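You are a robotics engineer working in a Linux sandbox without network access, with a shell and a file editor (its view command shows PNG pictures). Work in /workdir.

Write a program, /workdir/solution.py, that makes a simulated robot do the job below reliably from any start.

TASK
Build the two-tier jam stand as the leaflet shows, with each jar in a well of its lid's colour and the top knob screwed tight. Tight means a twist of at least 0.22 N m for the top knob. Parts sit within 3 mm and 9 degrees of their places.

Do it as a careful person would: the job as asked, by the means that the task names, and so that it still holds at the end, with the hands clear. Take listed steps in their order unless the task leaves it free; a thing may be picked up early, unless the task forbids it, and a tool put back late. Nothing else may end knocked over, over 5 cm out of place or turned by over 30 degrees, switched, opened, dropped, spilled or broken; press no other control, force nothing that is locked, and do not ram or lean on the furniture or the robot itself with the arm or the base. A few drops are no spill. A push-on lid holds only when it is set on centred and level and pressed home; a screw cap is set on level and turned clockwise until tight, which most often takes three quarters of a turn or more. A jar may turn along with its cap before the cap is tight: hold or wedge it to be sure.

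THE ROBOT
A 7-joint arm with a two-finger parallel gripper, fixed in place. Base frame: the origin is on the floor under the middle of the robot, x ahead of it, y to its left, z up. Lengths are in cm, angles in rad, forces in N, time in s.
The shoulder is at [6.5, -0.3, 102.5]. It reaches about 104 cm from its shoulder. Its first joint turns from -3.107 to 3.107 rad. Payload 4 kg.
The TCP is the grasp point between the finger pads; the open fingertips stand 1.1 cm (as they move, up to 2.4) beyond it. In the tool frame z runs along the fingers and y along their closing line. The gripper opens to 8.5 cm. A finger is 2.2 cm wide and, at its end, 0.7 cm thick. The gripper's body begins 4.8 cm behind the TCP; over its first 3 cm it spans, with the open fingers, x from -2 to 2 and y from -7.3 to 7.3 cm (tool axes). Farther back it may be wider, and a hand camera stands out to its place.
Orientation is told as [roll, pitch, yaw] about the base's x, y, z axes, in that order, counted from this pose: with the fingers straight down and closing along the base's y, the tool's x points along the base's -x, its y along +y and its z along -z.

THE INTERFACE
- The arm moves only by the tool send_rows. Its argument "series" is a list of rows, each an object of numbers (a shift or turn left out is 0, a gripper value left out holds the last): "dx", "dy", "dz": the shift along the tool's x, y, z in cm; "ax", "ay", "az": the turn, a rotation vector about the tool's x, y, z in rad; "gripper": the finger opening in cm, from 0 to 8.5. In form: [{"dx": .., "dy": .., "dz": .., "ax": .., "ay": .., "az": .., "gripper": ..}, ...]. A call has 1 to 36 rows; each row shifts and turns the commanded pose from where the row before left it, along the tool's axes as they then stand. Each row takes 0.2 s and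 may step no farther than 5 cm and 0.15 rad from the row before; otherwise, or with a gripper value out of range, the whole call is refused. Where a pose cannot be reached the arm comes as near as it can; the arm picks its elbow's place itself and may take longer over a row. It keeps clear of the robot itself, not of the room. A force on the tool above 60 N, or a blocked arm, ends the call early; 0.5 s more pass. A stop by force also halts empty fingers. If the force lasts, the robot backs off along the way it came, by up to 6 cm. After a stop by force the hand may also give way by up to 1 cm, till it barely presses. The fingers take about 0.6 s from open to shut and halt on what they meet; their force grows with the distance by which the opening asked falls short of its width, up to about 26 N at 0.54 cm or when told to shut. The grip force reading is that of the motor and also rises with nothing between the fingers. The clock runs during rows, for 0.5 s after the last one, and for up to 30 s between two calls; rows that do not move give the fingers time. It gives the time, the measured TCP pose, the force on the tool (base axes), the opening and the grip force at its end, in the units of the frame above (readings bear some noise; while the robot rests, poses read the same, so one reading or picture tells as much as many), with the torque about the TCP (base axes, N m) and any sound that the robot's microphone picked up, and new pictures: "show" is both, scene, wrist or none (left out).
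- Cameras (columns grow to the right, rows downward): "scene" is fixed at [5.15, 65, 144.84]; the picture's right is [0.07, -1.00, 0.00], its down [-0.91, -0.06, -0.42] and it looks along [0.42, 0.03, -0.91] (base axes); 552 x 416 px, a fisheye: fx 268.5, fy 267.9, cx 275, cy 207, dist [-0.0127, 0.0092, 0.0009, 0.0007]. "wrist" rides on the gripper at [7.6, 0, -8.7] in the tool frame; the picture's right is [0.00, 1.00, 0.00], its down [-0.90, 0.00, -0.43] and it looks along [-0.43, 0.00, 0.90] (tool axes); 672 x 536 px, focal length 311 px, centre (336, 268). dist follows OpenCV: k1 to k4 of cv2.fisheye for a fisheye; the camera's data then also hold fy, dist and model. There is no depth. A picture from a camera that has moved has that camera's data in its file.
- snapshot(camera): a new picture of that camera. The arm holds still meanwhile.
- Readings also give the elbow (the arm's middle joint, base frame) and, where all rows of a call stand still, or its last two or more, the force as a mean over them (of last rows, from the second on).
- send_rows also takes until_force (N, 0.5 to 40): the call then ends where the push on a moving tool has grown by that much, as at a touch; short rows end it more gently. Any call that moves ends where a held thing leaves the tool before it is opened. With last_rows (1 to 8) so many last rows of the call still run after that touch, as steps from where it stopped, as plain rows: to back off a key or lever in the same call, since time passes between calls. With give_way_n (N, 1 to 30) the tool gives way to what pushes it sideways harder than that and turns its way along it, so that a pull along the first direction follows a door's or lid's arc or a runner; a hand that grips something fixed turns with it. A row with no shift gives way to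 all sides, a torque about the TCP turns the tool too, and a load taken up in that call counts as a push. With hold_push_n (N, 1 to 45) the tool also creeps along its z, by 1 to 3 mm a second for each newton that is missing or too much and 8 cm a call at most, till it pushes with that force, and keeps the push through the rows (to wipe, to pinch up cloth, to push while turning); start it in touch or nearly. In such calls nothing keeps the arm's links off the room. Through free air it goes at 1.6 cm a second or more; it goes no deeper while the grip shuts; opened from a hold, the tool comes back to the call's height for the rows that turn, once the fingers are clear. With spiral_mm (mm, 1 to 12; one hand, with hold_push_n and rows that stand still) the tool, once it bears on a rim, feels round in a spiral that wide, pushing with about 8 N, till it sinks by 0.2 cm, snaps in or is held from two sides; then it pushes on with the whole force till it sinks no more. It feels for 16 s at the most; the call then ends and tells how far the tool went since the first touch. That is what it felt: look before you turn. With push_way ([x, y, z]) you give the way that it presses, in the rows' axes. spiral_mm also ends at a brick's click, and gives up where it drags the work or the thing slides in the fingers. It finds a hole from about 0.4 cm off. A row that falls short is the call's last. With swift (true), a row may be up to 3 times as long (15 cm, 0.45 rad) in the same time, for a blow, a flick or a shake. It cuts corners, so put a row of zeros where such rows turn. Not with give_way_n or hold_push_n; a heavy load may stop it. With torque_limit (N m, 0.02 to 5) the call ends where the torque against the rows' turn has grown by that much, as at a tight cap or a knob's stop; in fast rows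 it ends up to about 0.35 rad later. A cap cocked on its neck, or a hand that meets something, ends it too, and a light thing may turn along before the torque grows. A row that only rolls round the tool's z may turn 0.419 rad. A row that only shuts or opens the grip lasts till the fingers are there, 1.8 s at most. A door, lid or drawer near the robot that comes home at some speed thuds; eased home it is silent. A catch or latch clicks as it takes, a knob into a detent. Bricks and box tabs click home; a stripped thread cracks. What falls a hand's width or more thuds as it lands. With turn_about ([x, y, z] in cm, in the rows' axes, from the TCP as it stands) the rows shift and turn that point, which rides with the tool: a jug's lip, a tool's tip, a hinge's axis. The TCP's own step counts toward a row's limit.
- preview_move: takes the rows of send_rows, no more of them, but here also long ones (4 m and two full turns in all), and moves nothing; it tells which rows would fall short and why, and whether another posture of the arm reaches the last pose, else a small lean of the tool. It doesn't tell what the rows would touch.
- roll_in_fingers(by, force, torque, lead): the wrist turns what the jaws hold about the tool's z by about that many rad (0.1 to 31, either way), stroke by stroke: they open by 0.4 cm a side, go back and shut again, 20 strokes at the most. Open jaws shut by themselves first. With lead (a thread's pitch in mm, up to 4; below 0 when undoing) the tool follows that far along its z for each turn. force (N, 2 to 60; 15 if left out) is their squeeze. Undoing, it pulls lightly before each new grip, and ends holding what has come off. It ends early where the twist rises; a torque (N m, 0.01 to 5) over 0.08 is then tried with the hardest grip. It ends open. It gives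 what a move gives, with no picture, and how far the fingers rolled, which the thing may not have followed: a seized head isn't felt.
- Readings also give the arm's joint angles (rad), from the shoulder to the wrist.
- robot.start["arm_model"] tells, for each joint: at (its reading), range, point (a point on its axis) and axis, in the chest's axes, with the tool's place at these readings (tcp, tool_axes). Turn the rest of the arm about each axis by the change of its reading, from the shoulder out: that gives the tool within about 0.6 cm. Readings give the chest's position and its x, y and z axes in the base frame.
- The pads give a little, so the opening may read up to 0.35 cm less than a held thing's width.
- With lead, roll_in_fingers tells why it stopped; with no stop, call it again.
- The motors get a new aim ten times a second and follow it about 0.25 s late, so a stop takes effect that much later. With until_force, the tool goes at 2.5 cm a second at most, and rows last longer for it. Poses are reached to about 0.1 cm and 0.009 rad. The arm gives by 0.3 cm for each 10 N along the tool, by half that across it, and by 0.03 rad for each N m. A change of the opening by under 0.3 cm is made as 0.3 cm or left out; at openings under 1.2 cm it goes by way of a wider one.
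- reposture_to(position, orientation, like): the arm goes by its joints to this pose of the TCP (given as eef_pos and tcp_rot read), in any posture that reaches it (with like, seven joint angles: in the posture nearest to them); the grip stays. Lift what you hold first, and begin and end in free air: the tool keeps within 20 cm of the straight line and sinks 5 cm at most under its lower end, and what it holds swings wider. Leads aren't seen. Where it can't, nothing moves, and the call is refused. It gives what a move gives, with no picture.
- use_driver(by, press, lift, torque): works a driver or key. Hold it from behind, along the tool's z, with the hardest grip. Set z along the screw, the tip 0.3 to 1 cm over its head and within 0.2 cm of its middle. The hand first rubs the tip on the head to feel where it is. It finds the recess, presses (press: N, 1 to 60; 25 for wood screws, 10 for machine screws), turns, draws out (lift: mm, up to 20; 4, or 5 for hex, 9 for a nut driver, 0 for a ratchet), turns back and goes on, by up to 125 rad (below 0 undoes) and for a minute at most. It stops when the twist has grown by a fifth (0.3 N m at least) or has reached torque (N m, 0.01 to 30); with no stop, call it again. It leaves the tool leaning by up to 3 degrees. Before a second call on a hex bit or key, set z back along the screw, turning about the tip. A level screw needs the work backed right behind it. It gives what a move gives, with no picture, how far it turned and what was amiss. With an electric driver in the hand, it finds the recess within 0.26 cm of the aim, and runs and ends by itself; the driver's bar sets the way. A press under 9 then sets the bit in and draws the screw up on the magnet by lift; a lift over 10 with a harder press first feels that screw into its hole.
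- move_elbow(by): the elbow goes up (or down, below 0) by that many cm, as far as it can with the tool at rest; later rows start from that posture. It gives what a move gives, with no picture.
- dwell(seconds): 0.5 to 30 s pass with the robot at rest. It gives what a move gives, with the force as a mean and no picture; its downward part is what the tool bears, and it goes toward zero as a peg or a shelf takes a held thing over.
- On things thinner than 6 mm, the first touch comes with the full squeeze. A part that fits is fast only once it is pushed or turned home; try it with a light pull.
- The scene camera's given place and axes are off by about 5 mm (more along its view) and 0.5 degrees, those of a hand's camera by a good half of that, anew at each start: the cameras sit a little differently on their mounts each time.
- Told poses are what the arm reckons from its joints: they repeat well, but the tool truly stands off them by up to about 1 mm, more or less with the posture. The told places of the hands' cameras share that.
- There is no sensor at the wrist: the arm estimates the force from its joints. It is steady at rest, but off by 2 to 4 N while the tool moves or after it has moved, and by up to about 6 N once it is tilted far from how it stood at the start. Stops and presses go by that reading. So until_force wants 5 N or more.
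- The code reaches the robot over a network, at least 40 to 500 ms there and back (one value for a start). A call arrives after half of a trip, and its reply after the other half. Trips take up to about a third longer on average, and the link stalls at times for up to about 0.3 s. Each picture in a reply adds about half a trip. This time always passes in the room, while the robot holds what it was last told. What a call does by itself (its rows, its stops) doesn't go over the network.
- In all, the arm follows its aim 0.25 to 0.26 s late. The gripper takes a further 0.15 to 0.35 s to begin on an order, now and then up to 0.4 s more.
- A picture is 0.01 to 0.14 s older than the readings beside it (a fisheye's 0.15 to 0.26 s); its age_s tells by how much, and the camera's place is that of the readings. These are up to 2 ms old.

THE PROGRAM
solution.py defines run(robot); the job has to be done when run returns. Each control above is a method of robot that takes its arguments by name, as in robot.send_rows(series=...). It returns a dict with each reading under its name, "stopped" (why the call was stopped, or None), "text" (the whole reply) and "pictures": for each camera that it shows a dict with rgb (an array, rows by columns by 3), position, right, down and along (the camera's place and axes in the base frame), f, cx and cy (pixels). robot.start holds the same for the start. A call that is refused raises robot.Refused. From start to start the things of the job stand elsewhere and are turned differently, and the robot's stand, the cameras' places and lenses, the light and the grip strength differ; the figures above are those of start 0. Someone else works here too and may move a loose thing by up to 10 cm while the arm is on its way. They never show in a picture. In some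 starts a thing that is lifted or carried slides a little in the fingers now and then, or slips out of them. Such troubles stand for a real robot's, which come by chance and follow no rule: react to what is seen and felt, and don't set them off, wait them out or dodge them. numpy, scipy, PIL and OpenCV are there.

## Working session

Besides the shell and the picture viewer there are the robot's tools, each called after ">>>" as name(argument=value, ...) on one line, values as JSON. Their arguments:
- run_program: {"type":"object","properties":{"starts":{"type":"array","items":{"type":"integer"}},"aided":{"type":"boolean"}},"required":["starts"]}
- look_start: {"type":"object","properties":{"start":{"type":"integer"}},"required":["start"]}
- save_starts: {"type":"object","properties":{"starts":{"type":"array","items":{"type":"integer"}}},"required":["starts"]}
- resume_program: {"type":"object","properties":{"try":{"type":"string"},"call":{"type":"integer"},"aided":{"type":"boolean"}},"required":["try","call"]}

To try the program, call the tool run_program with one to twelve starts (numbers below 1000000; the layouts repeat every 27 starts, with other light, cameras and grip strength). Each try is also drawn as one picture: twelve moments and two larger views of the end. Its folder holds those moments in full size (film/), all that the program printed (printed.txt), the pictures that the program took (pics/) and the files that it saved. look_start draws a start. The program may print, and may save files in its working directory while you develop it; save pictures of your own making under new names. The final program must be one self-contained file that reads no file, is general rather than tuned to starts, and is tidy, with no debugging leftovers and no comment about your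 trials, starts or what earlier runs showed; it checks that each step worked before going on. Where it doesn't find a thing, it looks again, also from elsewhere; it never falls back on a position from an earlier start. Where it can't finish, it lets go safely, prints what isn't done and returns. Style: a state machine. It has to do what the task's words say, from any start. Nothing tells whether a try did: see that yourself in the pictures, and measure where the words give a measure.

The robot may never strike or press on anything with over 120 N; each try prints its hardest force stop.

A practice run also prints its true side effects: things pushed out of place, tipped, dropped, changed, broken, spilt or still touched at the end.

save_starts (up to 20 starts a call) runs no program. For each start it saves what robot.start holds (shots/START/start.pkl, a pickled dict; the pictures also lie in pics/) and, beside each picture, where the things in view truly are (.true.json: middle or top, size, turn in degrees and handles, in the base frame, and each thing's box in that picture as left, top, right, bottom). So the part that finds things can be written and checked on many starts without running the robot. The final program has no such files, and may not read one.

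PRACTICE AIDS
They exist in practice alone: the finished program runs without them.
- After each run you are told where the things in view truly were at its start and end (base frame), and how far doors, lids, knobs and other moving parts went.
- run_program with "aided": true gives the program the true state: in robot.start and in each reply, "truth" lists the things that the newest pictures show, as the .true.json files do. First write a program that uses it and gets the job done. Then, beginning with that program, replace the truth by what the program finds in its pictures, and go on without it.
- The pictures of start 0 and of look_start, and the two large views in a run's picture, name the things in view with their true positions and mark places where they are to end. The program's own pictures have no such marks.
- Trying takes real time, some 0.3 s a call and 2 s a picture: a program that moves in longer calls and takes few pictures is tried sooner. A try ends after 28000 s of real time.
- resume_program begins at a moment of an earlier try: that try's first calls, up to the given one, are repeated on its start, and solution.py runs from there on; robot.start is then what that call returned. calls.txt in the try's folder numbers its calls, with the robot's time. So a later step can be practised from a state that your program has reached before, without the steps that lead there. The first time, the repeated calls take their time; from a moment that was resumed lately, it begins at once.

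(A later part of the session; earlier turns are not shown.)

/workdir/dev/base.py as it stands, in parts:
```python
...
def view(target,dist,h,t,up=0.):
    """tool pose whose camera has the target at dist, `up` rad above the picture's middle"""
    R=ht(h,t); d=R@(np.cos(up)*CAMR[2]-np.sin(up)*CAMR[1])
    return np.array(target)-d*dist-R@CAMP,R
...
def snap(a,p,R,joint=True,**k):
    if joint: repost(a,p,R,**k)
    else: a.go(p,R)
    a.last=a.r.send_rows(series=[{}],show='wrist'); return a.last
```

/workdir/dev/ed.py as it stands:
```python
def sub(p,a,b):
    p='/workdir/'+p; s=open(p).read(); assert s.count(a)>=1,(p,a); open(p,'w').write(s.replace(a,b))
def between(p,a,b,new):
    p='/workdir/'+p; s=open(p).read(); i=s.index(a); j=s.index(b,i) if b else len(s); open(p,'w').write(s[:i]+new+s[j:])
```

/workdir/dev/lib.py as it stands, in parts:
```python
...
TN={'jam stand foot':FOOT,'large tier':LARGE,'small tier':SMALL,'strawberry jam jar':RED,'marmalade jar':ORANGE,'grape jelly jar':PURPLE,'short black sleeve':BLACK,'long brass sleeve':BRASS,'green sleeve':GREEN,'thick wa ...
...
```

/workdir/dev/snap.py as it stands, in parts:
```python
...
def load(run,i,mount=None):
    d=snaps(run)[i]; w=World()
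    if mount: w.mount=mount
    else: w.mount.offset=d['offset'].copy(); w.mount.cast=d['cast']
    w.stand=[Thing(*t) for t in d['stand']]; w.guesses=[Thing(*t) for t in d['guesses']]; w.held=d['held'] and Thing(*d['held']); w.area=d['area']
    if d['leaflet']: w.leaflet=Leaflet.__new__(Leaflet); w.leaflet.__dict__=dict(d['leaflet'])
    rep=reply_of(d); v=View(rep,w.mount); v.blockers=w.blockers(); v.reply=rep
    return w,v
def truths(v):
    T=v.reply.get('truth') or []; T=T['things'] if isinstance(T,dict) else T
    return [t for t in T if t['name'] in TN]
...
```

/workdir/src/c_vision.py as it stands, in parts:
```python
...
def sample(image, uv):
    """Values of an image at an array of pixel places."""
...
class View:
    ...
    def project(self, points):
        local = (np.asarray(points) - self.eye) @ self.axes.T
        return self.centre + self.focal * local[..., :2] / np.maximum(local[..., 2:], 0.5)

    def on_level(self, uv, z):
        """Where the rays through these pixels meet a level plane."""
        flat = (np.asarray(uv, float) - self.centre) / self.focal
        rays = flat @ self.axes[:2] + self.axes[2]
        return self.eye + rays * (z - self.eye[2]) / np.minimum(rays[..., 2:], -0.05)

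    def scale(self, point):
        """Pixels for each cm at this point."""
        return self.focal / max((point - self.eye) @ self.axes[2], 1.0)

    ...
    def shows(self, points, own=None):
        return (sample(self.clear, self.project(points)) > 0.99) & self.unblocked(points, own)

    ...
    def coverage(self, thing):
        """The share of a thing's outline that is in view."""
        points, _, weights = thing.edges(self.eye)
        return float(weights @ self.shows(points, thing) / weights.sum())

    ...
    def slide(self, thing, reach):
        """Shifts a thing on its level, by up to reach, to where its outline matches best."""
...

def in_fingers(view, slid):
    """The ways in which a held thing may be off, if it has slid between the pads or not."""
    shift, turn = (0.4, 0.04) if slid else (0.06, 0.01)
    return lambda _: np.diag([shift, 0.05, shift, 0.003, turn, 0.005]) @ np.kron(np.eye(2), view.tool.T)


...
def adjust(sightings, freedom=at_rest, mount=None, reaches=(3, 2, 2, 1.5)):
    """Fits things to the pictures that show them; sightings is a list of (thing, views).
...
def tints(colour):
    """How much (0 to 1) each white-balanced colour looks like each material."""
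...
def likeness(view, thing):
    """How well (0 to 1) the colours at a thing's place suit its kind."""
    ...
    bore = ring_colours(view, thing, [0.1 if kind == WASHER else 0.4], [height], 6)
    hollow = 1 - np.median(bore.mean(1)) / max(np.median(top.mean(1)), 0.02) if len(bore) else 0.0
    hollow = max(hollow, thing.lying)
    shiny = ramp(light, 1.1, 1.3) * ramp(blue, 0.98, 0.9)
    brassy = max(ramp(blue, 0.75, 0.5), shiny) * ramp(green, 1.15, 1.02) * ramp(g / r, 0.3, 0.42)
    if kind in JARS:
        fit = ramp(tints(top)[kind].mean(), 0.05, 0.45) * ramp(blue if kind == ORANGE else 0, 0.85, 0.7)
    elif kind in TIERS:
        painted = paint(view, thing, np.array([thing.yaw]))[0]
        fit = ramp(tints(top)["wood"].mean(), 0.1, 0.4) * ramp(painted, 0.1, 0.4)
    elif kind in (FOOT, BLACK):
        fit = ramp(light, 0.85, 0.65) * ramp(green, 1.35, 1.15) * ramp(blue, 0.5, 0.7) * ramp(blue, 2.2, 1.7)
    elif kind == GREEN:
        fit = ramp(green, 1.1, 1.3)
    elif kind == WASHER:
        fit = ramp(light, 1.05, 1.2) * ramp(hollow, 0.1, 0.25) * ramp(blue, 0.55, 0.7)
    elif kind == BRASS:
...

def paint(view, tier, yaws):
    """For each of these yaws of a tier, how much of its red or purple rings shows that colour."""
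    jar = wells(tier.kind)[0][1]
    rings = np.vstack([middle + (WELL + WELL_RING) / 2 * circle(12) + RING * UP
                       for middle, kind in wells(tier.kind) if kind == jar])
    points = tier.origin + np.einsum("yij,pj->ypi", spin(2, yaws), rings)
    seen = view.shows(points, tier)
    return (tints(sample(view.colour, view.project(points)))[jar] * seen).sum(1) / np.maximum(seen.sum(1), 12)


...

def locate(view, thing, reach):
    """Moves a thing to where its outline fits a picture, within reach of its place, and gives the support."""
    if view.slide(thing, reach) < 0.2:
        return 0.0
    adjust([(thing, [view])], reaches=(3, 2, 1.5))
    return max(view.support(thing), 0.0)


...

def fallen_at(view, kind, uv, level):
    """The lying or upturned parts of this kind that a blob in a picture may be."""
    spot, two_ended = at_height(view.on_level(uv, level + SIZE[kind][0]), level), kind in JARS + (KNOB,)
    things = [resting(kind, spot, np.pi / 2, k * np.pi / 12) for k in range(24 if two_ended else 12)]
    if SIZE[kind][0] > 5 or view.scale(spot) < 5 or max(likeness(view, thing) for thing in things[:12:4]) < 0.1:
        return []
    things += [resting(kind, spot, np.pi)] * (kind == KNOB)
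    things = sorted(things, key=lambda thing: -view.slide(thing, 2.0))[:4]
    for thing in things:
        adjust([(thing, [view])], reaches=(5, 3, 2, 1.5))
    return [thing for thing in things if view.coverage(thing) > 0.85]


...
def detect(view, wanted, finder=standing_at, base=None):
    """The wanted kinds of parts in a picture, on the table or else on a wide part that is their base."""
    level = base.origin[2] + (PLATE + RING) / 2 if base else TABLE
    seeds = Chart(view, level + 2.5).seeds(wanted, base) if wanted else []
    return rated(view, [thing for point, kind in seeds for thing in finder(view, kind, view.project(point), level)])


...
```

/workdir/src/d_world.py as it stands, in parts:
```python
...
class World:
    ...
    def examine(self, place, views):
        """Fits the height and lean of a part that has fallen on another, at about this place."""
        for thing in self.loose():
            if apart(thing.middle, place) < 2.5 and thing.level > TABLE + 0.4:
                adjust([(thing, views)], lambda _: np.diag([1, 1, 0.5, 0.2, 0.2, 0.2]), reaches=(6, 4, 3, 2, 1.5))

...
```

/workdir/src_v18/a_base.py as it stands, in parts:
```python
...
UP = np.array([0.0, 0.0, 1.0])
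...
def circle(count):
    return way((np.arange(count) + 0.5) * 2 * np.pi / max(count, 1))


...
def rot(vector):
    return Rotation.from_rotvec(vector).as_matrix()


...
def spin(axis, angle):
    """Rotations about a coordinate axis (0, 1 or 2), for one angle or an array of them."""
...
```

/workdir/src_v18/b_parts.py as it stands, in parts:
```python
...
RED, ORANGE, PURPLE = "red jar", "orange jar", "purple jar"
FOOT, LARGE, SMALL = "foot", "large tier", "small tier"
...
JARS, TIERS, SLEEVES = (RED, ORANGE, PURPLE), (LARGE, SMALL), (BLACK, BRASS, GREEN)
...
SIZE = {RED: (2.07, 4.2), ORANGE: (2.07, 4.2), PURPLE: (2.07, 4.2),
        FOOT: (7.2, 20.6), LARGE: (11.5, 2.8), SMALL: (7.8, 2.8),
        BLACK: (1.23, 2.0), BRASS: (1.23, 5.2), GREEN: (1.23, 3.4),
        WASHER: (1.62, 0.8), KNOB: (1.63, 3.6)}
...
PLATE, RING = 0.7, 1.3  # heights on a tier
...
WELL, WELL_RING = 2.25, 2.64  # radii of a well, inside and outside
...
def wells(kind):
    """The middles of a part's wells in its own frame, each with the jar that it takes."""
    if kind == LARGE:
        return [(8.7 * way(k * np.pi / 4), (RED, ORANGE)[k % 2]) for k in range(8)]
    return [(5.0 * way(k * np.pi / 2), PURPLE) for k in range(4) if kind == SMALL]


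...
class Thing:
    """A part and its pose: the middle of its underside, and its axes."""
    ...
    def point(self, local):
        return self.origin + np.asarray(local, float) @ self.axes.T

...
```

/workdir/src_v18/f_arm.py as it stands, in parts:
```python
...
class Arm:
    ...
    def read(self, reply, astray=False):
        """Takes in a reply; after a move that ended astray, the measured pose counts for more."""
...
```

```bash
cd /workdir && sed -n 385,520p keep/028_start14/log.txt | grep -v "^  pic\|stand \|tier err" | cut -c1-260; grep -n JOB keep/028_start14/log.txt | tail -22 | cut -c1-200
```

```text
    thing err[-0.0, 0.04, 0.0] tilt 0/0.0 score 0.86
GRASP #355 t896.0 pose[49.03, 38.29, 83.43, 1.78, 0.3] q[0.3, 0.8, -0.5, 1.5, 0.1, 0.8, 1.1]
    width 4.13
    gripped err[-0.04, 0.01, -0.0] tilt 0/0.1 24.4
CARRY #360 t905.3 pose[48.97, 38.26, 78.85, 1.78, 0.3] q[0.3, 0.9, -0.5, 1.5, 0.1, 0.7, 1.1]
    #362 INJECTED row 14: the held thing left the tool
    truth of load err[-3.25, 2.9, 3.69] tilt 3/0.6 load at [42.1, 45.0, 82.9]
RECOVER #362 t910.4 pose[42.02, 44.78, 86.76, 1.45, 0.29] q[0.6, 0.7, -0.3, 1.6, 0.1, 0.7, 0.6]
SEARCH #365 t915.9 pose[42.05, 44.81, 105.99, 1.45, 0.29] q[0.6, 0.5, -0.4, 1.2, 0.0, 1.2, 0.6]
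    missing {} FALLEN []
CHOOSE #373 t947.1 pose[49.6, 27.14, 86.99, 1.67, 0.75] q[0.1, 0.7, -0.1, 1.8, -1.0, 0.9, 2.3]
  JOB red jar  from[64.5, 19.7, 74.0] lean 0.0>0.0 score 0.86 to[37.7, 58.7, 78.8] grip h-0.26 t0.30 cpu 0.4
APPROACH #373 t947.1 pose[49.6, 27.14, 86.99, 1.67, 0.75] q[0.1, 0.7, -0.1, 1.8, -1.0, 0.9, 2.3]
    thing err[0.02, 0.01, 0.0] tilt 0/0.0 score 0.84
GRASP #379 t966.0 pose[64.32, 19.78, 83.45, 0.06, 0.3] q[0.4, 0.8, 0.0, 1.5, 0.1, 0.6, -0.4]
    width 4.15
    gripped err[0.03, -0.01, -0.03] tilt 0/0.0 23.0
CARRY #384 t975.8 pose[64.13, 19.69, 78.85, 0.06, 0.3] q[0.4, 0.8, 0.0, 1.6, 0.1, 0.5, -0.4]
    carried err[0.05, -0.0, -0.04] tilt 1/1.7 4.15 [2.0, 1.7, -1.5]
ALIGN #386 t986.5 pose[37.58, 58.57, 86.17, 0.55, 0.27] q[1.1, 0.8, -0.0, 1.2, 0.2, 0.9, -0.7]
    load err[0.06, -0.02, 0.03] tilt 1/1.7 False sup 0.95 cov 0.47 slid 0.03
    load err[0.02, 0.04, 0.02] tilt 2/2.0 False sup 0.94 cov 0.47 slid 0.03
LOWER #390 t991.4 pose[37.56, 58.6, 83.97, 0.55, 0.26] q[1.1, 0.9, -0.0, 1.2, 0.2, 0.8, -0.7]
    lowered err[0.1, 0.01, 0.02] tilt 2/2.4 above goal -0.30 [1.2, 1.4, 1.0]
RELEASE #391 t993.2 pose[37.55, 58.59, 82.32, 0.55, 0.26] q[1.1, 0.9, -0.0, 1.2, 0.2, 0.8, -0.7]
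CHECK #393 t996.0 pose[37.56, 58.59, 86.61, 0.55, 0.26] q[1.1, 0.8, -0.0, 1.2, 0.2, 0.9, -0.7]
    confirms True red jar err[0.1, -0.04, 0.43] tilt 3/2.4 sup 0.28 cov 1.00
CHOOSE #394 t996.7 pose[37.56, 58.59, 86.61, 0.55, 0.26] q[1.1, 0.8, -0.0, 1.2, 0.2, 0.9, -0.7]
  JOB red jar  from[67.6, 10.1, 74.0] lean 0.0>0.0 score 0.84 to[47.8, 44.5, 78.5] grip h-0.26 t0.15 cpu 0.3
APPROACH #394 t996.7 pose[37.56, 58.59, 86.61, 0.55, 0.26] q[1.1, 0.8, -0.0, 1.2, 0.2, 0.9, -0.7]
    thing err[0.07, -0.06, 0.0] tilt 0/0.0 score 0.84
GRASP #400 t1011.4 pose[67.68, 10.11, 83.35, -0.1, 0.15] q[0.2, 0.8, 0.0, 1.3, 0.0, 0.9, -0.3]
    width 4.2
    gripped err[0.01, -0.02, -0.03] tilt 0/0.1 23.6
CARRY #405 t1020.8 pose[67.54, 10.06, 78.77, -0.1, 0.15] q[0.2, 0.9, 0.0, 1.3, 0.0, 0.8, -0.3]
    carried err[0.0, 0.05, -0.03] tilt 2/1.9 4.2 [1.6, 3.5, -1.4]
ALIGN #407 t1029.4 pose[47.88, 44.54, 85.76, 0.55, 0.11] q[0.8, 0.8, -0.1, 1.3, 0.1, 1.0, -0.4]
    load err[0.05, 0.06, 0.08] tilt 2/1.8 False sup 0.86 cov 0.64 slid 0.09
    load err[0.12, 0.01, 0.06] tilt 2/1.7 False sup 0.82 cov 0.64 slid 0.06
LOWER #411 t1034.5 pose[47.73, 44.48, 83.8, 0.55, 0.11] q[0.8, 0.8, -0.1, 1.3, 0.2, 0.9, -0.4]
    lowered err[0.13, 0.06, 0.1] tilt 2/2.2 above goal 0.00 [2.7, -0.1, 3.2]
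RELEASE #413 t1037.0 pose[47.73, 44.48, 82.16, 0.55, 0.11] q[0.8, 0.9, -0.1, 1.3, 0.2, 0.9, -0.4]
CHECK #415 t1040.0 pose[47.75, 44.46, 86.48, 0.55, 0.11] q[0.8, 0.8, -0.1, 1.3, 0.1, 1.0, -0.4]
    confirms True red jar err[-0.02, -0.02, -0.0] tilt 2/2.1 sup 0.66 cov 1.00
CHOOSE #416 t1040.7 pose[47.75, 44.46, 86.48, 0.55, 0.11] q[0.8, 0.8, -0.1, 1.3, 0.1, 1.0, -0.4]
  JOB orange jar  from[72.9, 22.7, 74.0] lean 0.0>0.0 score 0.78 to[34.2, 53.1, 79.0] grip h0.00 t0.30 cpu 0.3
APPROACH #416 t1040.7 pose[47.75, 44.46, 86.48, 0.55, 0.11] q[0.8, 0.8, -0.1, 1.3, 0.1, 1.0, -0.4]
    thing err[-0.02, -0.02, 0.0] tilt 0/0.0 score 0.75
GRASP #422 t1056.1 pose[72.72, 22.61, 83.44, 0.33, 0.3] q[0.3, 0.9, -0.0, 1.1, 0.0, 0.8, -0.0]
    width 4.2
    gripped err[0.05, -0.04, 0.02] tilt 0/0.1 23.6
CARRY #427 t1065.6 pose[72.61, 22.58, 78.84, 0.33, 0.3] q[0.3, 1.0, -0.0, 1.2, 0.0, 0.7, -0.0]
    carried err[0.02, -0.01, -0.03] tilt 2/1.8 4.2 [2.6, 4.6, -1.7]
ALIGN #429 t1075.5 pose[34.08, 52.92, 86.3, 1.08, 0.27] q[1.0, 0.7, -0.1, 1.5, 0.2, 0.7, -0.1]
    load err[0.04, -0.01, 0.0] tilt 2/1.9 False sup 0.81 cov 0.46 slid 0.04
    load err[0.0, 0.04, 0.06] tilt 1/1.5 False sup 0.88 cov 0.46 slid 0.02
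LOWER #433 t1080.4 pose[34.03, 52.88, 83.89, 1.08, 0.28] q[1.0, 0.7, -0.1, 1.6, 0.2, 0.6, -0.1]
    lowered err[0.02, 0.01, -0.0] tilt 1/1.3 above goal -0.16 [-0.3, 1.6, 3.3]
RELEASE #435 t1083.2 pose[34.03, 52.89, 82.26, 1.08, 0.28] q[1.0, 0.7, -0.1, 1.6, 0.2, 0.5, -0.1]
CHECK #437 t1085.9 pose[34.03, 52.9, 86.54, 1.08, 0.28] q[1.0, 0.7, -0.1, 1.5, 0.2, 0.7, -0.1]
    confirms True orange jar err[-0.12, -0.06, 0.06] tilt 2/1.6 sup 0.42 cov 1.00
CHOOSE #438 t1086.7 pose[34.03, 52.9, 86.54, 1.08, 0.28] q[1.0, 0.7, -0.1, 1.5, 0.2, 0.7, -0.1]
  JOB orange jar  from[87.8, 34.1, 74.0] lean 0.0>0.0 score 0.83 to[41.2, 43.0, 78.9] grip h-0.00 t0.75 cpu 0.3
APPROACH #438 t1086.7 pose[34.03, 52.9, 86.54, 1.08, 0.28] q[1.0, 0.7, -0.1, 1.5, 0.2, 0.7, -0.1]
    thing err[0.04, 0.01, 0.0] tilt 0/0.0 score 0.88
GRASP #444 t1102.0 pose[87.07, 33.73, 83.35, 0.39, 0.75] q[0.4, 1.2, -0.0, 0.9, 0.0, 0.4, -0.0]
    width 4.15
    gripped err[-0.05, -0.07, -0.02] tilt 0/0.0 23.5
CARRY #449 t1111.6 pose[87.03, 33.72, 78.77, 0.39, 0.75] q[0.4, 1.2, -0.0, 0.9, 0.0, 0.3, -0.0]
    carried err[-0.04, -0.01, -0.05] tilt 1/1.4 4.15 [3.0, 3.9, -3.6]
ALIGN #451 t1122.1 pose[40.79, 42.5, 86.14, 0.89, 0.72] q[0.8, 0.6, -0.1, 2.2, -0.1, -0.3, 0.2]
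    load err[-0.02, -0.05, 0.06] tilt 1/1.5 False sup 0.72 cov 0.58 slid 0.05
    load err[0.05, -0.02, 0.04] tilt 1/1.4 False sup 0.57 cov 0.58 slid 0.02
LOWER #455 t1127.5 pose[40.79, 42.5, 83.8, 0.89, 0.72] q[0.8, 0.6, -0.1, 2.2, -0.1, -0.4, 0.2]
    lowered err[0.08, -0.06, 0.02] tilt 2/1.7 above goal -0.21 [-0.3, 1.9, 2.7]
RELEASE #457 t1130.2 pose[40.82, 42.51, 82.18, 0.89, 0.72] q[0.8, 0.7, -0.1, 2.2, -0.1, -0.4, 0.2]
CHECK #459 t1133.1 pose[40.81, 42.5, 86.48, 0.89, 0.72] q[0.8, 0.6, -0.1, 2.2, -0.1, -0.3, 0.2]
    confirms True orange jar err[-0.0, 0.08, 0.23] tilt 0/1.6 sup 0.53 cov 1.00
CHOOSE #460 t1133.8 pose[40.81, 42.5, 86.48, 0.89, 0.72] q[0.8, 0.6, -0.1, 2.2, -0.1, -0.3, 0.2]
202:  JOB orange jar  from[40.4, 33.2, 74.0] lean 0.0>0.0 score 0.57 to[44.4, 60.1, 78.7] grip h0.00 t0.15 cpu 0.3
225:  JOB orange jar ASIDE from[38.8, 38.4, 76.1] lean 1.6>1.6 score 0.68 to[23.9, 60.9, 76.1] grip h0.17 t0.30 cpu 0.6
248:  JOB orange jar ASIDE from[23.9, 61.1, 76.1] lean 1.6>0.0 score 0.65 to[22.0, 60.0, 74.0] grip h2.28 t-0.52 cpu 0.2
271:  JOB orange jar  from[22.0, 60.1, 74.0] lean 0.0>0.0 score 0.82 to[44.2, 60.2, 78.5] grip h0.00 t0.15 cpu 0.2
294:  JOB orange jar  from[28.8, 64.5, 74.0] lean 0.0>0.0 score 0.76 to[44.2, 60.2, 78.5] grip h0.00 t0.15 cpu 1.4
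323:  JOB orange jar  from[52.7, 21.2, 74.0] lean 0.0>0.0 score 0.74 to[51.3, 50.2, 78.5] grip h0.00 t0.15 cpu 0.3
354:  JOB red jar  from[55.5, 29.8, 74.0] lean 0.0>0.0 score 0.87 to[37.7, 58.7, 78.6] grip h0.00 t0.15 cpu 0.4
377:  JOB red jar  from[48.9, 38.5, 74.0] lean 0.0>0.0 score 0.84 to[37.6, 58.7, 78.7] grip h1.05 t0.30 cpu 0.3
401:  JOB red jar  from[64.5, 19.7, 74.0] lean 0.0>0.0 score 0.86 to[37.7, 58.7, 78.8] grip h-0.26 t0.30 cpu 0.4
431:  JOB red jar  from[67.6, 10.1, 74.0] lean 0.0>0.0 score 0.84 to[47.8, 44.5, 78.5] grip h-0.26 t0.15 cpu 0.3
461:  JOB orange jar  from[72.9, 22.7, 74.0] lean 0.0>0.0 score 0.78 to[34.2, 53.1, 79.0] grip h0.00 t0.30 cpu 0.3
491:  JOB orange jar  from[87.8, 34.1, 74.0] lean 0.0>0.0 score 0.83 to[41.2, 43.0, 78.9] grip h-0.00 t0.75 cpu 0.3
521:  JOB purple jar ASIDE from[45.7, 28.0, 74.0] lean 0.0>0.0 score 0.76 to[54.0, 32.0, 74.0] grip h-0.00 t0.30 cpu 1.3
543:  JOB purple jar ASIDE from[54.0, 32.0, 74.0] lean 0.0>0.0 score 0.88 to[56.0, 28.0, 74.0] grip h-0.00 t0.30 cpu 1.1
565:  JOB small tier ASIDE from[67.5, 41.6, 74.0] lean 0.0>0.0 score 0.77 to[68.0, 18.0, 74.0] grip h-0.75 t0.60 cpu 1.9
586:  JOB purple jar ASIDE from[55.9, 28.0, 74.0] lean 0.0>0.0 score 0.85 to[54.0, 32.0, 74.0] grip h0.00 t0.30 cpu 1.3
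608:  JOB purple jar ASIDE from[54.0, 32.0, 74.0] lean 0.0>0.0 score 0.89 to[54.0, 28.0, 74.0] grip h0.00 t0.30 cpu 1.2
630:  JOB purple jar ASIDE from[54.0, 28.0, 74.0] lean 0.0>0.0 score 0.86 to[54.0, 32.0, 74.0] grip h0.00 t0.30 cpu 1.3
652:  JOB green sleeve ASIDE from[64.1, 28.0, 74.0] lean 0.0>0.0 score 0.80 to[58.0, 26.0, 74.0] grip h1.05 t0.30 cpu 1.1
674:  JOB green sleeve ASIDE from[58.1, 26.0, 74.0] lean 0.0>0.0 score 0.75 to[62.0, 30.0, 74.0] grip h0.26 t0.30 cpu 1.3
696:  JOB green sleeve ASIDE from[62.0, 30.0, 74.0] lean 0.0>0.0 score 0.75 to[58.0, 26.0, 74.0] grip h0.00 t0.30 cpu 1.1
718:  JOB green sleeve ASIDE from[58.0, 26.0, 74.0] lean 0.0>0.0 score 0.77 to[62.0, 30.0, 74.0] grip h0.26 t0.30 cpu 1.1
```

```bash
cd /workdir && python dev/snap.py 028_start14 137 133 && echo ok
```

```text
ok
```

View /workdir/pics/a.png

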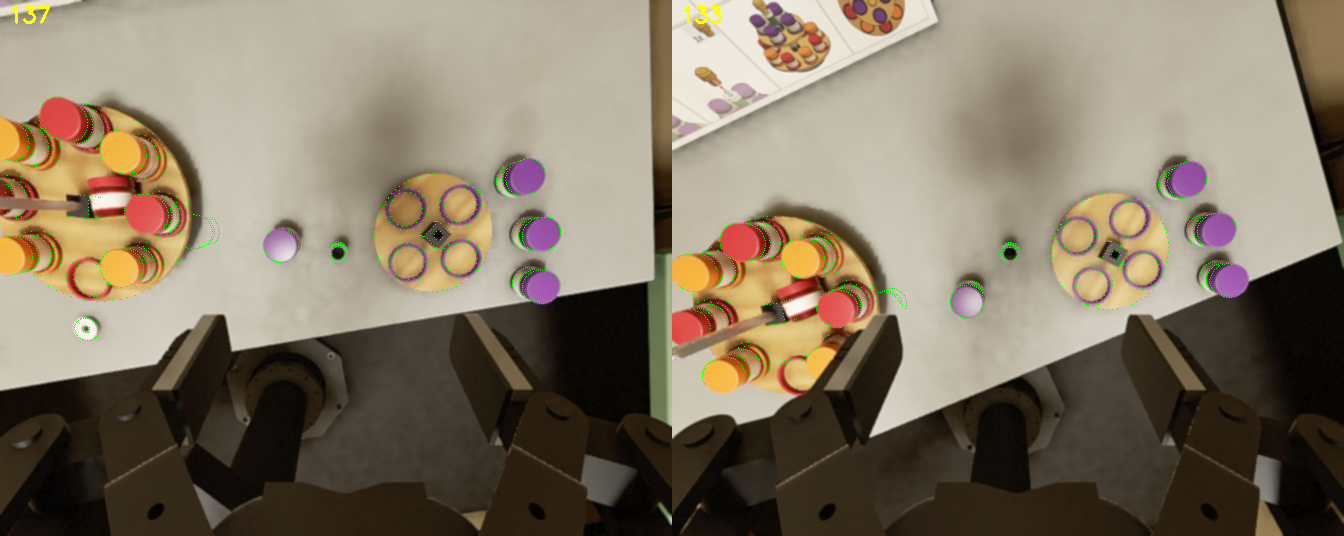

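```bash
cd /workdir && sed -n 390,402p keep/028_start14/log.txt | cut -c1-200; cat dev/lib.py | head -40; cat dev/t_onp.py
```

```text
    #362 INJECTED row 14: the held thing left the tool
    truth of load err[-3.25, 2.9, 3.69] tilt 3/0.6 load at [42.1, 45.0, 82.9]
RECOVER #362 t910.4 pose[42.02, 44.78, 86.76, 1.45, 0.29] q[0.6, 0.7, -0.3, 1.6, 0.1, 0.7, 0.6]
SEARCH #365 t915.9 pose[42.05, 44.81, 105.99, 1.45, 0.29] q[0.6, 0.5, -0.4, 1.2, 0.0, 1.2, 0.6]
  pic 78
    tier err[0.07, -0.02, -0.1] tilt 3/1.7 dyaw -0.6 sup 0.51 cov 0.73
    stand True large tier sup 0.51 cov 0.73 err[0.07, -0.02, -0.1] tilt 3/1.7 dyaw -0.6
  pic 79
  pic 80
    missing {} FALLEN []
CHOOSE #373 t947.1 pose[49.6, 27.14, 86.99, 1.67, 0.75] q[0.1, 0.7, -0.1, 1.8, -1.0, 0.9, 2.3]
  JOB red jar  from[64.5, 19.7, 74.0] lean 0.0>0.0 score 0.86 to[37.7, 58.7, 78.8] grip h-0.26 t0.30 cpu 0.4
APPROACH #373 t947.1 pose[49.6, 27.14, 86.99, 1.67, 0.75] q[0.1, 0.7, -0.1, 1.8, -1.0, 0.9, 2.3]
import pickle,json,glob,time,sys
for f in sorted(glob.glob('/workdir/src/[a-z]_*.py')): exec(compile(open(f).read(),f,'exec'))
def truth(s): return json.load(open(f'/workdir/shots/{s%27}/pics/000_scene.true.json'))['things']
TN={'jam stand foot':FOOT,'large tier':LARGE,'small tier':SMALL,'strawberry jam jar':RED,'marmalade jar':ORANGE,'grape jelly jar':PURPLE,'short black sleeve':BLACK,'long brass sleeve':BRASS,'green sleeve':GREEN,'thick washer':WASHER,'top knob':KNOB}
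def draw(v,things,k=1,gam=.75,label=True):
    im=cv2.resize(((v.rgb/255)**gam*255).astype(np.uint8)[:,:,::-1],None,fx=k,fy=k,interpolation=cv2.INTER_CUBIC)
    for t in things:
        _,uv,n,w,_=v.trace(t)
        for (x,y),ok,ww in zip(uv,sample(v.clear,uv),w): 
            if abs(x)<2000 and abs(y)<2000 and ww>0 and ok>.99: cv2.circle(im,(int(round((x+.5)*k-.5)),int(round((y+.5)*k-.5))),0 if k<2 else 1,(0,255,0),-1)
        if label:
            x,y=v.project(t.middle)*k
            if abs(x)<5000 and abs(y)<5000: cv2.putText(im,f'{t.kind[:3]}{t.score:.2f}',(int(x)+12,int(y)),0,.4,(255,255,0),1)
    return im
def learn_cast(V,m): m.learn_cast(V)
SURV=[(int(f.split('start')[1].split('/')[0]),f) for f in sorted(glob.glob('/workdir/runs/009*/shots.pkl')+glob.glob('/workdir/runs/013*/shots.pkl'))]
exec(open('/workdir/dev/fallen.py').read().split("if __name__=='__main__':\n    ims")[0])
ims=[]
for run in sys.argv[2:]:
    S=snaps(run); n=0
    for i,d in enumerate(S):
        if d['state'] not in('study','check','search','inspect'): continue
        w,v=load(run,i)
        if not any(t.radius>5 and v.coverage(t)>.5 for t in w.obstacles()) or n>7: continue
        n+=1; w.missing=w.wanted; g=list(w.guesses); st=list(w.stand); t0=time.time(); w.see_on_parts(v)
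        print(run,i,round(time.time()-t0,1),[(t.kind,round(t.score,2)) for t in w.guesses+w.stand if t not in g+st],flush=True)
        for t in w.guesses+w.stand:
            if t not in g+st: ims.append((t.score,label(crop(v,[t],t.middle,5,200),f'{run[-1]}:{i} {t.kind[:5]} {t.score:.2f}')))
sheet([im for s,im in sorted(ims,key=lambda x:-x[0])[:14]],7,sys.argv[1])
```

```bash
cd /workdir && python dev/snap.py 028_start14 78 79 80 81 && python - <<'E'
import sys; sys.argv=['x']
exec(open('/workdir/dev/snap.py').read())
for i in (78,79,80,81,82,84,88):
    w,v=load('028_start14',i)
    print(i,[(np.round(t.origin,1).tolist(),round(t.lean,1),round(t.score,2),round(v.coverage(t),2)) for t in w.guesses if t.kind==RED],[(t['centre'],t.get('tilt')) for t in truths(v) if TN[t['name']]==RED])
E
```

```text
78 [([64.5, 19.7, 74.0], 0.0, 0.86, 0.0), ([67.7, 10.1, 74.0], 0.0, 0.84, 0.0), ([66.4, 11.6, 76.1], 1.6, 0.38, 0.0), ([63.1, 21.3, 76.1], 1.6, 0.39, 0.0)] [([64.4, 19.7, 76.1], 0), ([45.3, 42.1, 81.3], 3), ([49.9, 56.6, 80.5], 3), ([67.6, 10.1, 76.1], 0)]
79 [([64.5, 19.7, 74.0], 0.0, 0.86, 0.52), ([67.7, 10.1, 74.0], 0.0, 0.84, 0.14), ([66.4, 11.6, 76.1], 1.6, 0.38, 0.17), ([63.1, 21.3, 76.1], 1.6, 0.39, 0.51), ([48.2, 41.1, 74.0], 0.0, 0.36, 0.39)] [([64.4, 19.7, 76.1], 0), ([45.3, 42.1, 81.3], 3), ([49.9, 56.6, 80.5], 3), ([67.6, 10.1, 76.1], 0)]
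80 [([64.5, 19.7, 74.0], 0.0, 0.86, 0.0), ([67.7, 10.1, 74.0], 0.0, 0.84, 0.0), ([66.4, 11.6, 76.1], 1.6, 0.38, 0.0), ([63.1, 21.3, 76.1], 1.6, 0.39, 0.0), ([48.2, 41.1, 74.0], 0.0, 0.36, 0.63), ([49.9, 41.3, 74.0], 0.0, 0.39, 0.74)] [([64.4, 19.7, 76.1], 0), ([45.3, 42.1, 81.3], 3), ([49.9, 56.6, 80.5], 3), ([67.6, 10.1, 76.1], 0)]
81 [([64.5, 19.7, 74.0], 0.0, 0.86, 1.0), ([67.7, 10.1, 74.0], 0.0, 0.84, 1.0), ([66.4, 11.6, 76.1], 1.6, 0.38, 1.0), ([63.1, 21.3, 76.1], 1.6, 0.39, 1.0), ([48.2, 41.1, 74.0], 0.0, 0.36, 0.0)] [([64.4, 19.7, 76.1], 0), ([45.3, 42.1, 81.3], 3), ([49.9, 56.6, 80.5], 3), ([67.6, 10.1, 76.1], 0)]
82 [([64.6, 19.8, 74.0], 0.0, 0.8, 1.0), ([67.7, 10.1, 74.0], 0.0, 0.79, 1.0), ([66.4, 11.6, 76.1], 1.6, 0.31, 1.0), ([63.1, 21.3, 76.1], 1.6, 0.24, 1.0), ([48.2, 41.1, 74.0], 0.0, 0.36, 0.0)] [([64.4, 19.7, 76.1], 0), ([45.3, 42.1, 81.3], 3), ([49.9, 56.6, 80.5], 3), ([67.6, 10.1, 76.1], 0)]
84 [([67.6, 10.1, 74.0], 0.0, 0.84, 0.0), ([48.2, 41.1, 74.0], 0.0, 0.36, 0.0)] [([37.8, 58.7, 82.2], 2), ([44.1, 47.8, 81.4], 58), ([49.9, 56.6, 80.5], 3), ([67.6, 10.1, 76.1], 0)]
88 [([48.2, 41.1, 74.0], 0.0, 0.36, 0.23)] [([37.7, 58.7, 80.6], 3), ([44.0, 47.9, 81.7], 61), ([49.9, 56.7, 80.5], 3), ([47.9, 44.5, 84.1], 2)]
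```

View /workdir/pics/a.png

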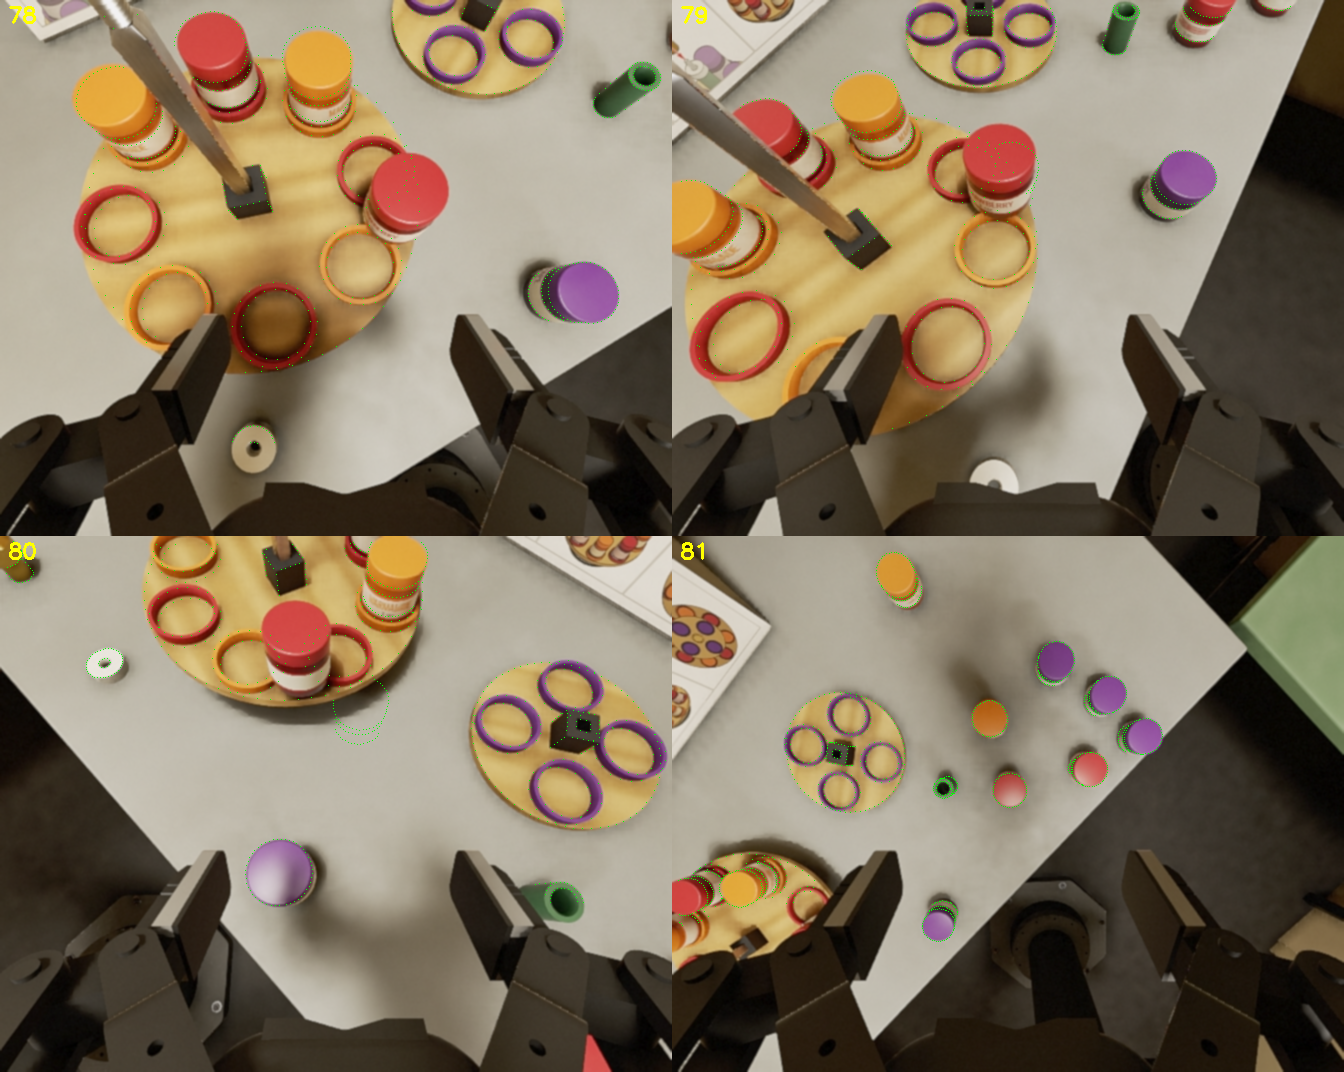

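```bash
cd /workdir && grep -n "INJECTED" keep/028_start7/log.txt; grep -n "ODD" keep/028_start7/log.txt | tail -30 | cut -c1-200 | head -12; awk '/INJECTED/{c++} c>=2' keep/028_start7/log.txt | head -30 | cut -c1-220
```

```text
124:    #119 INJECTED row 8: the held thing left the tool
212:    #201 INJECTED row 20: the held thing left the tool
128:  pic 32 ODD [('black sleeve', [13.6, 62.5, 75.2], 90)]
130:  pic 33 ODD [('black sleeve', [13.6, 62.5, 75.2], 90)]
131:  pic 34 ODD [('black sleeve', [13.6, 62.5, 75.2], 90)]
136:  pic 35 ODD [('black sleeve', [13.6, 62.5, 75.2], 90)]
138:  pic 36 ODD [('black sleeve', [13.6, 62.5, 75.2], 90)]
147:  pic 37 ODD [('black sleeve', [16.0, 58.1, 76.9], 90)]
153:  pic 38 ODD [('black sleeve', [16.0, 58.2, 75.2], 90)]
157:  pic 39 ODD [('black sleeve', [16.0, 58.2, 75.2], 90)]
159:  pic 40 ODD [('black sleeve', [16.0, 58.2, 75.2], 90)]
168:  pic 41 ODD [('black sleeve', [16.1, 58.0, 78.4], 180)]
174:  pic 42 ODD [('black sleeve', [16.0, 58.1, 75.0], 180)]
179:  pic 43 ODD [('black sleeve', [16.0, 58.1, 75.0], 180)]
    #201 INJECTED row 20: the held thing left the tool
    truth of load n/a load at [40.8, 60.6, 87.5]
RECOVER #201 t537.9 pose[40.21, 59.56, 90.77, 1.02, 1.05] q[0.6, 0.8, -0.7, 1.9, -0.5, -0.7, 0.8]
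SEARCH #204 t543.4 pose[40.2, 59.51, 105.99, 1.02, 1.05] q[0.7, 0.5, -0.5, 1.8, -1.0, -0.3, 1.1]
  pic 49
    stand None foot sup 0.27 cov 0.11 n/a
  pic 50
  pic 51
  pic 52
    stand None foot sup 0.91 cov 0.23 n/a
  pic 53
  pic 54
  pic 55
    stand None foot sup 0.00 cov 0.00 n/a
  pic 56
    stand None foot sup 0.05 cov 0.04 n/a
  pic 57
    stand True foot sup 0.58 cov 0.42 n/a
  pic 58
    stand True foot sup 0.72 cov 1.00 n/a
  pic 59
    stand True foot sup 0.76 cov 0.75 n/a
  pic 60
    stand None foot sup 0.12 cov 0.03 n/a
  pic 61
    stand None foot sup 0.87 cov 0.18 n/a
  pic 62
    stand None foot sup 0.00 cov 0.00 n/a
  pic 63
    stand None foot sup 0.27 cov 0.05 n/a
```

```bash
cd /workdir && python dev/snap.py 028_start7 48 49 52 57 58 59
```

```text
(no output)
```

View /workdir/pics/a.png

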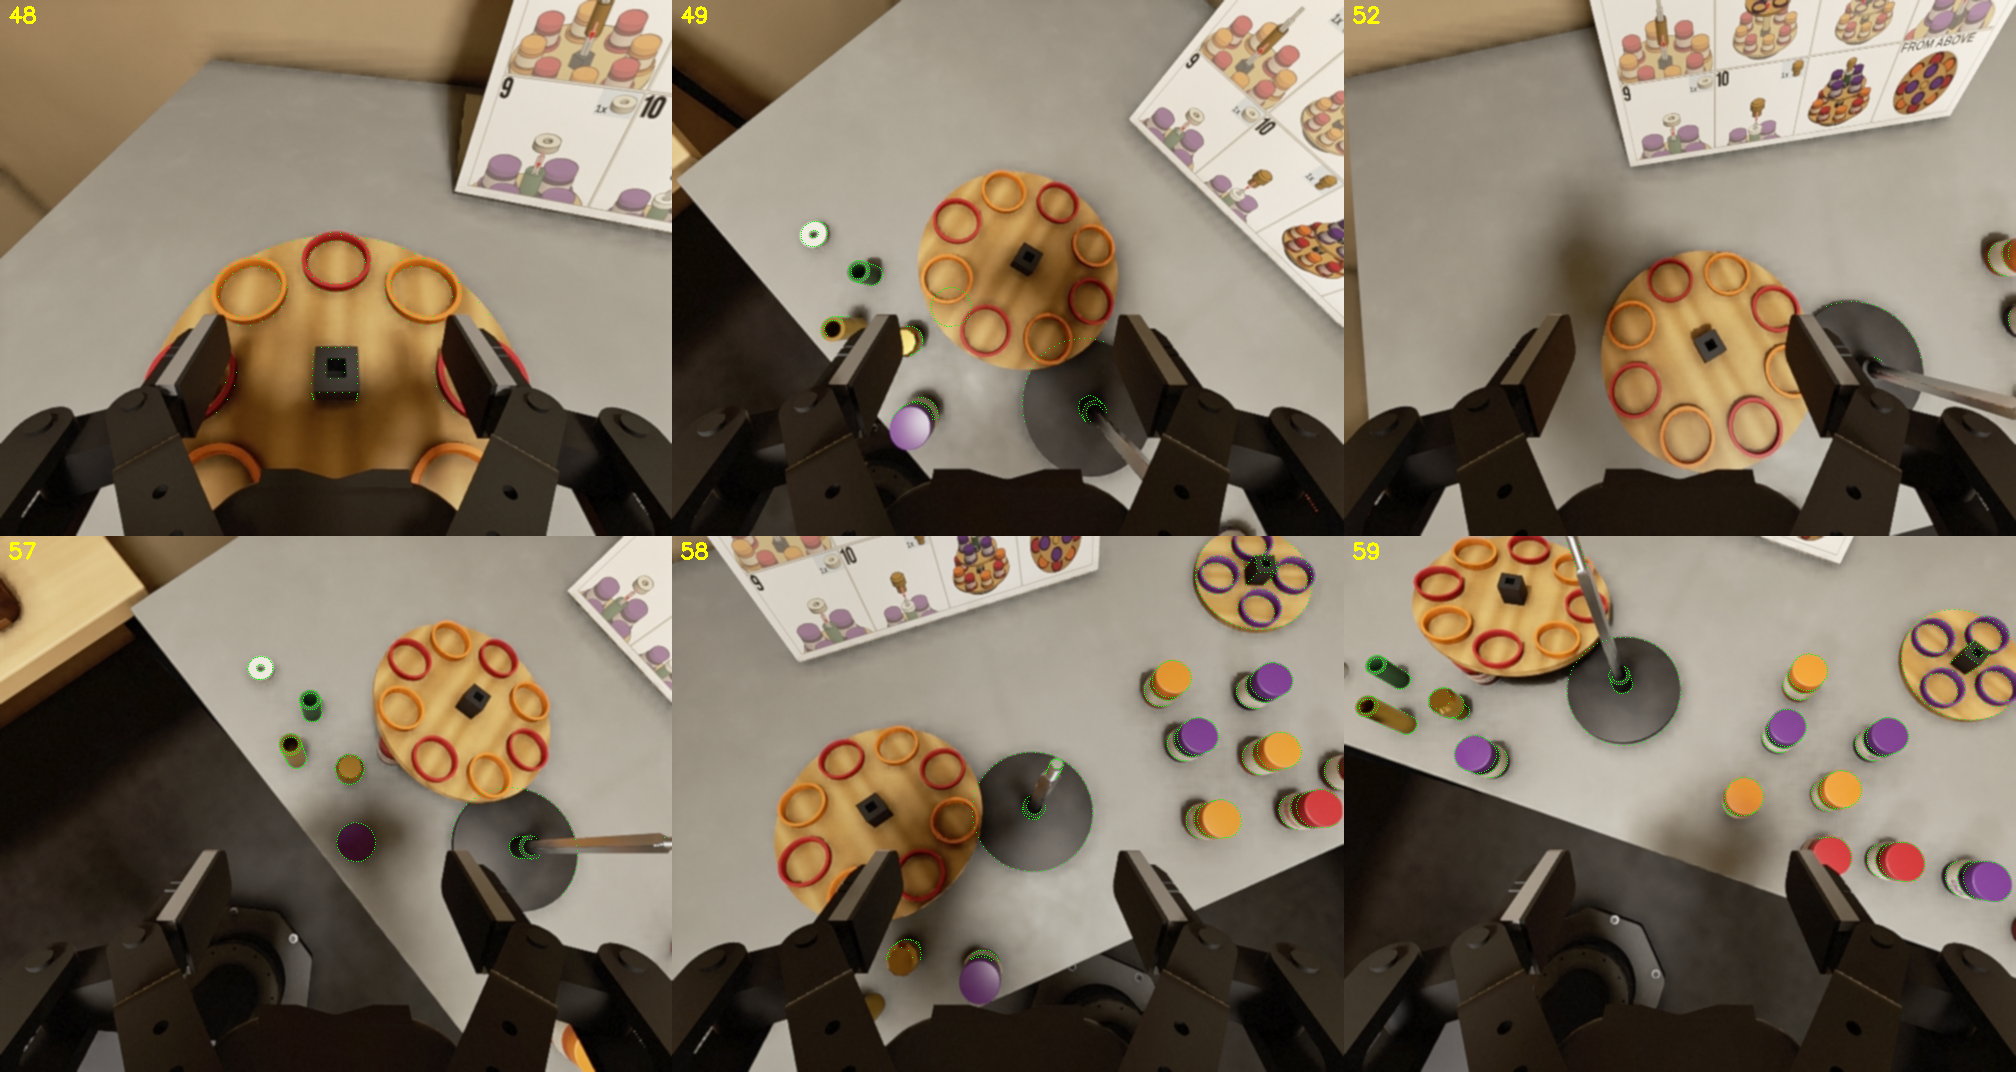

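```bash
cd /workdir && cp -r src src_v19 && python - <<'E'
exec(open('/workdir/dev/ed.py').read())
between('src/c_vision.py','def paint(view, tier, yaws):','def locate(view','''def paint(view, tier, turns):
    """For each of these turns of a tier about its axis, how much of its red or purple rings shows that colour."""
    jar = wells(tier.kind)[0][1]
    rings = np.vstack([middle + (WELL + WELL_RING) / 2 * circle(12) + RING * UP
                       for middle, kind in wells(tier.kind) if kind == jar])
    points = tier.point(np.einsum("tij,pj->tpi", spin(2, turns), rings))
    seen = view.shows(points, tier)
    return (tints(sample(view.colour, view.project(points)))[jar] * seen).sum(1) / np.maximum(seen.sum(1), 12)


def turn_to_paint(view, thing):
    """Turns a tier so that its coloured rings lie where the picture shows them."""
    if thing.kind in TIERS:
        turns = np.arange(45) * np.pi / 90
        thing.axes = thing.axes @ spin(2, turns[np.argmax(paint(view, thing, turns))])


''')
sub('src/c_vision.py',"painted = paint(view, thing, np.array([thing.yaw]))[0]","painted = paint(view, thing, np.zeros(1))[0]")
sub('src/c_vision.py','''def fallen_at(view, kind, uv, level):
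    """The lying or upturned parts of this kind that a blob in a picture may be."""
''','''def propped_at(view, kind, uv, level):
    """The tiers, propped up on other parts, whose hub a blob in a picture may be."""
    (r, height), things = SIZE[kind], []
    rests = [(lean * axis, r * np.sin(lean)) for lean in (0.1, 0.2, 0.3, 0.42) for axis in circle(int(6 + 25 * lean))]
    for turn, rise in rests + [(np.zeros(3), SIZE[RED][1])]:
        thing = Thing(kind, view.on_level(uv, level + rise + 0.8 * height) - 0.8 * height * rot(turn)[:, 2], rot(turn))
        turn_to_paint(view, thing)
        things += [thing] * (likeness(view, thing) > 0.1)
    things = sorted(things, key=lambda thing: -view.slide(thing, 1.0))[:3]
    for thing in things:
        turn_to_paint(view, thing)
        adjust([(thing, [view])], propped, reaches=(8, 6, 4, 3, 2, 1.5))
    return [thing for thing in things if view.coverage(thing) > 0.7 and thing.level > level + 0.4]


def fallen_at(view, kind, uv, level):
    """The lying, upturned or propped parts of this kind that a blob in a picture may be."""
    if kind in TIERS:
        return propped_at(view, kind, uv, level)
''')
sub('src/c_vision.py',"    if SIZE[kind][0] > 5 or view.scale(spot) < 5","    if kind == FOOT or view.scale(spot) < 5")
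sub('src/c_vision.py','''def in_fingers(view, slid):''','''def propped(_):
    """The ways in which a thing may be off that rests on other parts."""
    return np.diag([1.0, 1.0, 0.5, 0.2, 0.2, 0.2])


def in_fingers(view, slid):''')
sub('src/d_world.py',"lambda _: np.diag([1, 1, 0.5, 0.2, 0.2, 0.2]), reaches","propped, reaches")
E
grep -n "turn_to_paint" src/*.py
cat > dev/t_prop.py <<'E'
import sys; A=sys.argv; sys.argv=['x']
exec(open('/workdir/dev/snap.py').read())
ims=[]
for i in range(49,100):
    w,v=load('028_start7',i); t0=time.time(); f=detect(v,[LARGE],fallen_at); g=detect(v,[LARGE])
    c=v.coverage(Thing(LARGE,[40.8,60.6,76]))
    if f or g or c>.6: print(i,round(c,2),round(time.time()-t0,1),[(np.round(t.origin,1).tolist(),np.round(t.axes[:2,2],2).tolist(),round(np.degrees(t.yaw)%90),round(t.score,2)) for t in f],'|',[round(t.score,2) for t in g],flush=True)
E
python dev/t_prop.py
```

```text
src/c_vision.py:374:def turn_to_paint(view, thing):
src/c_vision.py:435:        turn_to_paint(view, thing)
src/c_vision.py:449:        turn_to_paint(view, thing)
src/c_vision.py:453:        turn_to_paint(view, thing)
src/d_world.py:187:            turn_to_paint(view, part)
src/d_world.py:219:                turn_to_paint(view, probe)
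49 1.0 2.0 [([41.8, 60.7, 76.6], [0.21, 0.1], 60, 0.74)] | [0.46]
50 1.0 2.5 [([41.8, 60.8, 76.6], [0.21, 0.1], 60, 0.72)] | []
51 1.0 2.5 [([41.8, 60.7, 76.6], [0.21, 0.1], 60, 0.72)] | []
52 0.71 2.1 [([41.8, 60.9, 76.2], [0.19, 0.08], 60, 0.68)] | [0.53]
53 1.0 2.5 [([41.8, 60.8, 76.6], [0.2, 0.1], 60, 0.72)] | []
54 1.0 2.5 [([41.8, 60.7, 76.6], [0.21, 0.1], 58, 0.72)] | []
56 0.76 1.8 [([41.6, 60.8, 76.3], [0.18, 0.07], 59, 0.52)] | []
57 1.0 1.9 [([41.7, 60.8, 76.5], [0.2, 0.09], 58, 0.71)] | []
58 0.83 1.7 [([41.8, 60.7, 76.6], [0.21, 0.1], 60, 0.74)] | [0.39]
59 0.8 2.2 [([41.8, 60.8, 76.5], [0.21, 0.1], 58, 0.69)] | []
65 0.83 2.1 [([42.0, 60.5, 76.9], [0.25, 0.09], 58, 0.69)] | []
68 0.54 2.0 [] | [0.44]
69 1.0 2.5 [([41.8, 60.8, 76.5], [0.2, 0.1], 60, 0.69)] | []
70 1.0 2.5 [([41.9, 60.8, 76.6], [0.21, 0.1], 58, 0.73)] | []
71 1.0 2.6 [([41.8, 60.8, 76.6], [0.2, 0.1], 58, 0.71)] | []
72 0.98 2.1 [([41.9, 60.8, 76.6], [0.21, 0.1], 60, 0.72)] | []
90 0.66 2.3 [] | []
95 0.8 2.4 [([41.8, 60.8, 76.6], [0.2, 0.1], 60, 0.74)] | [0.34]
```

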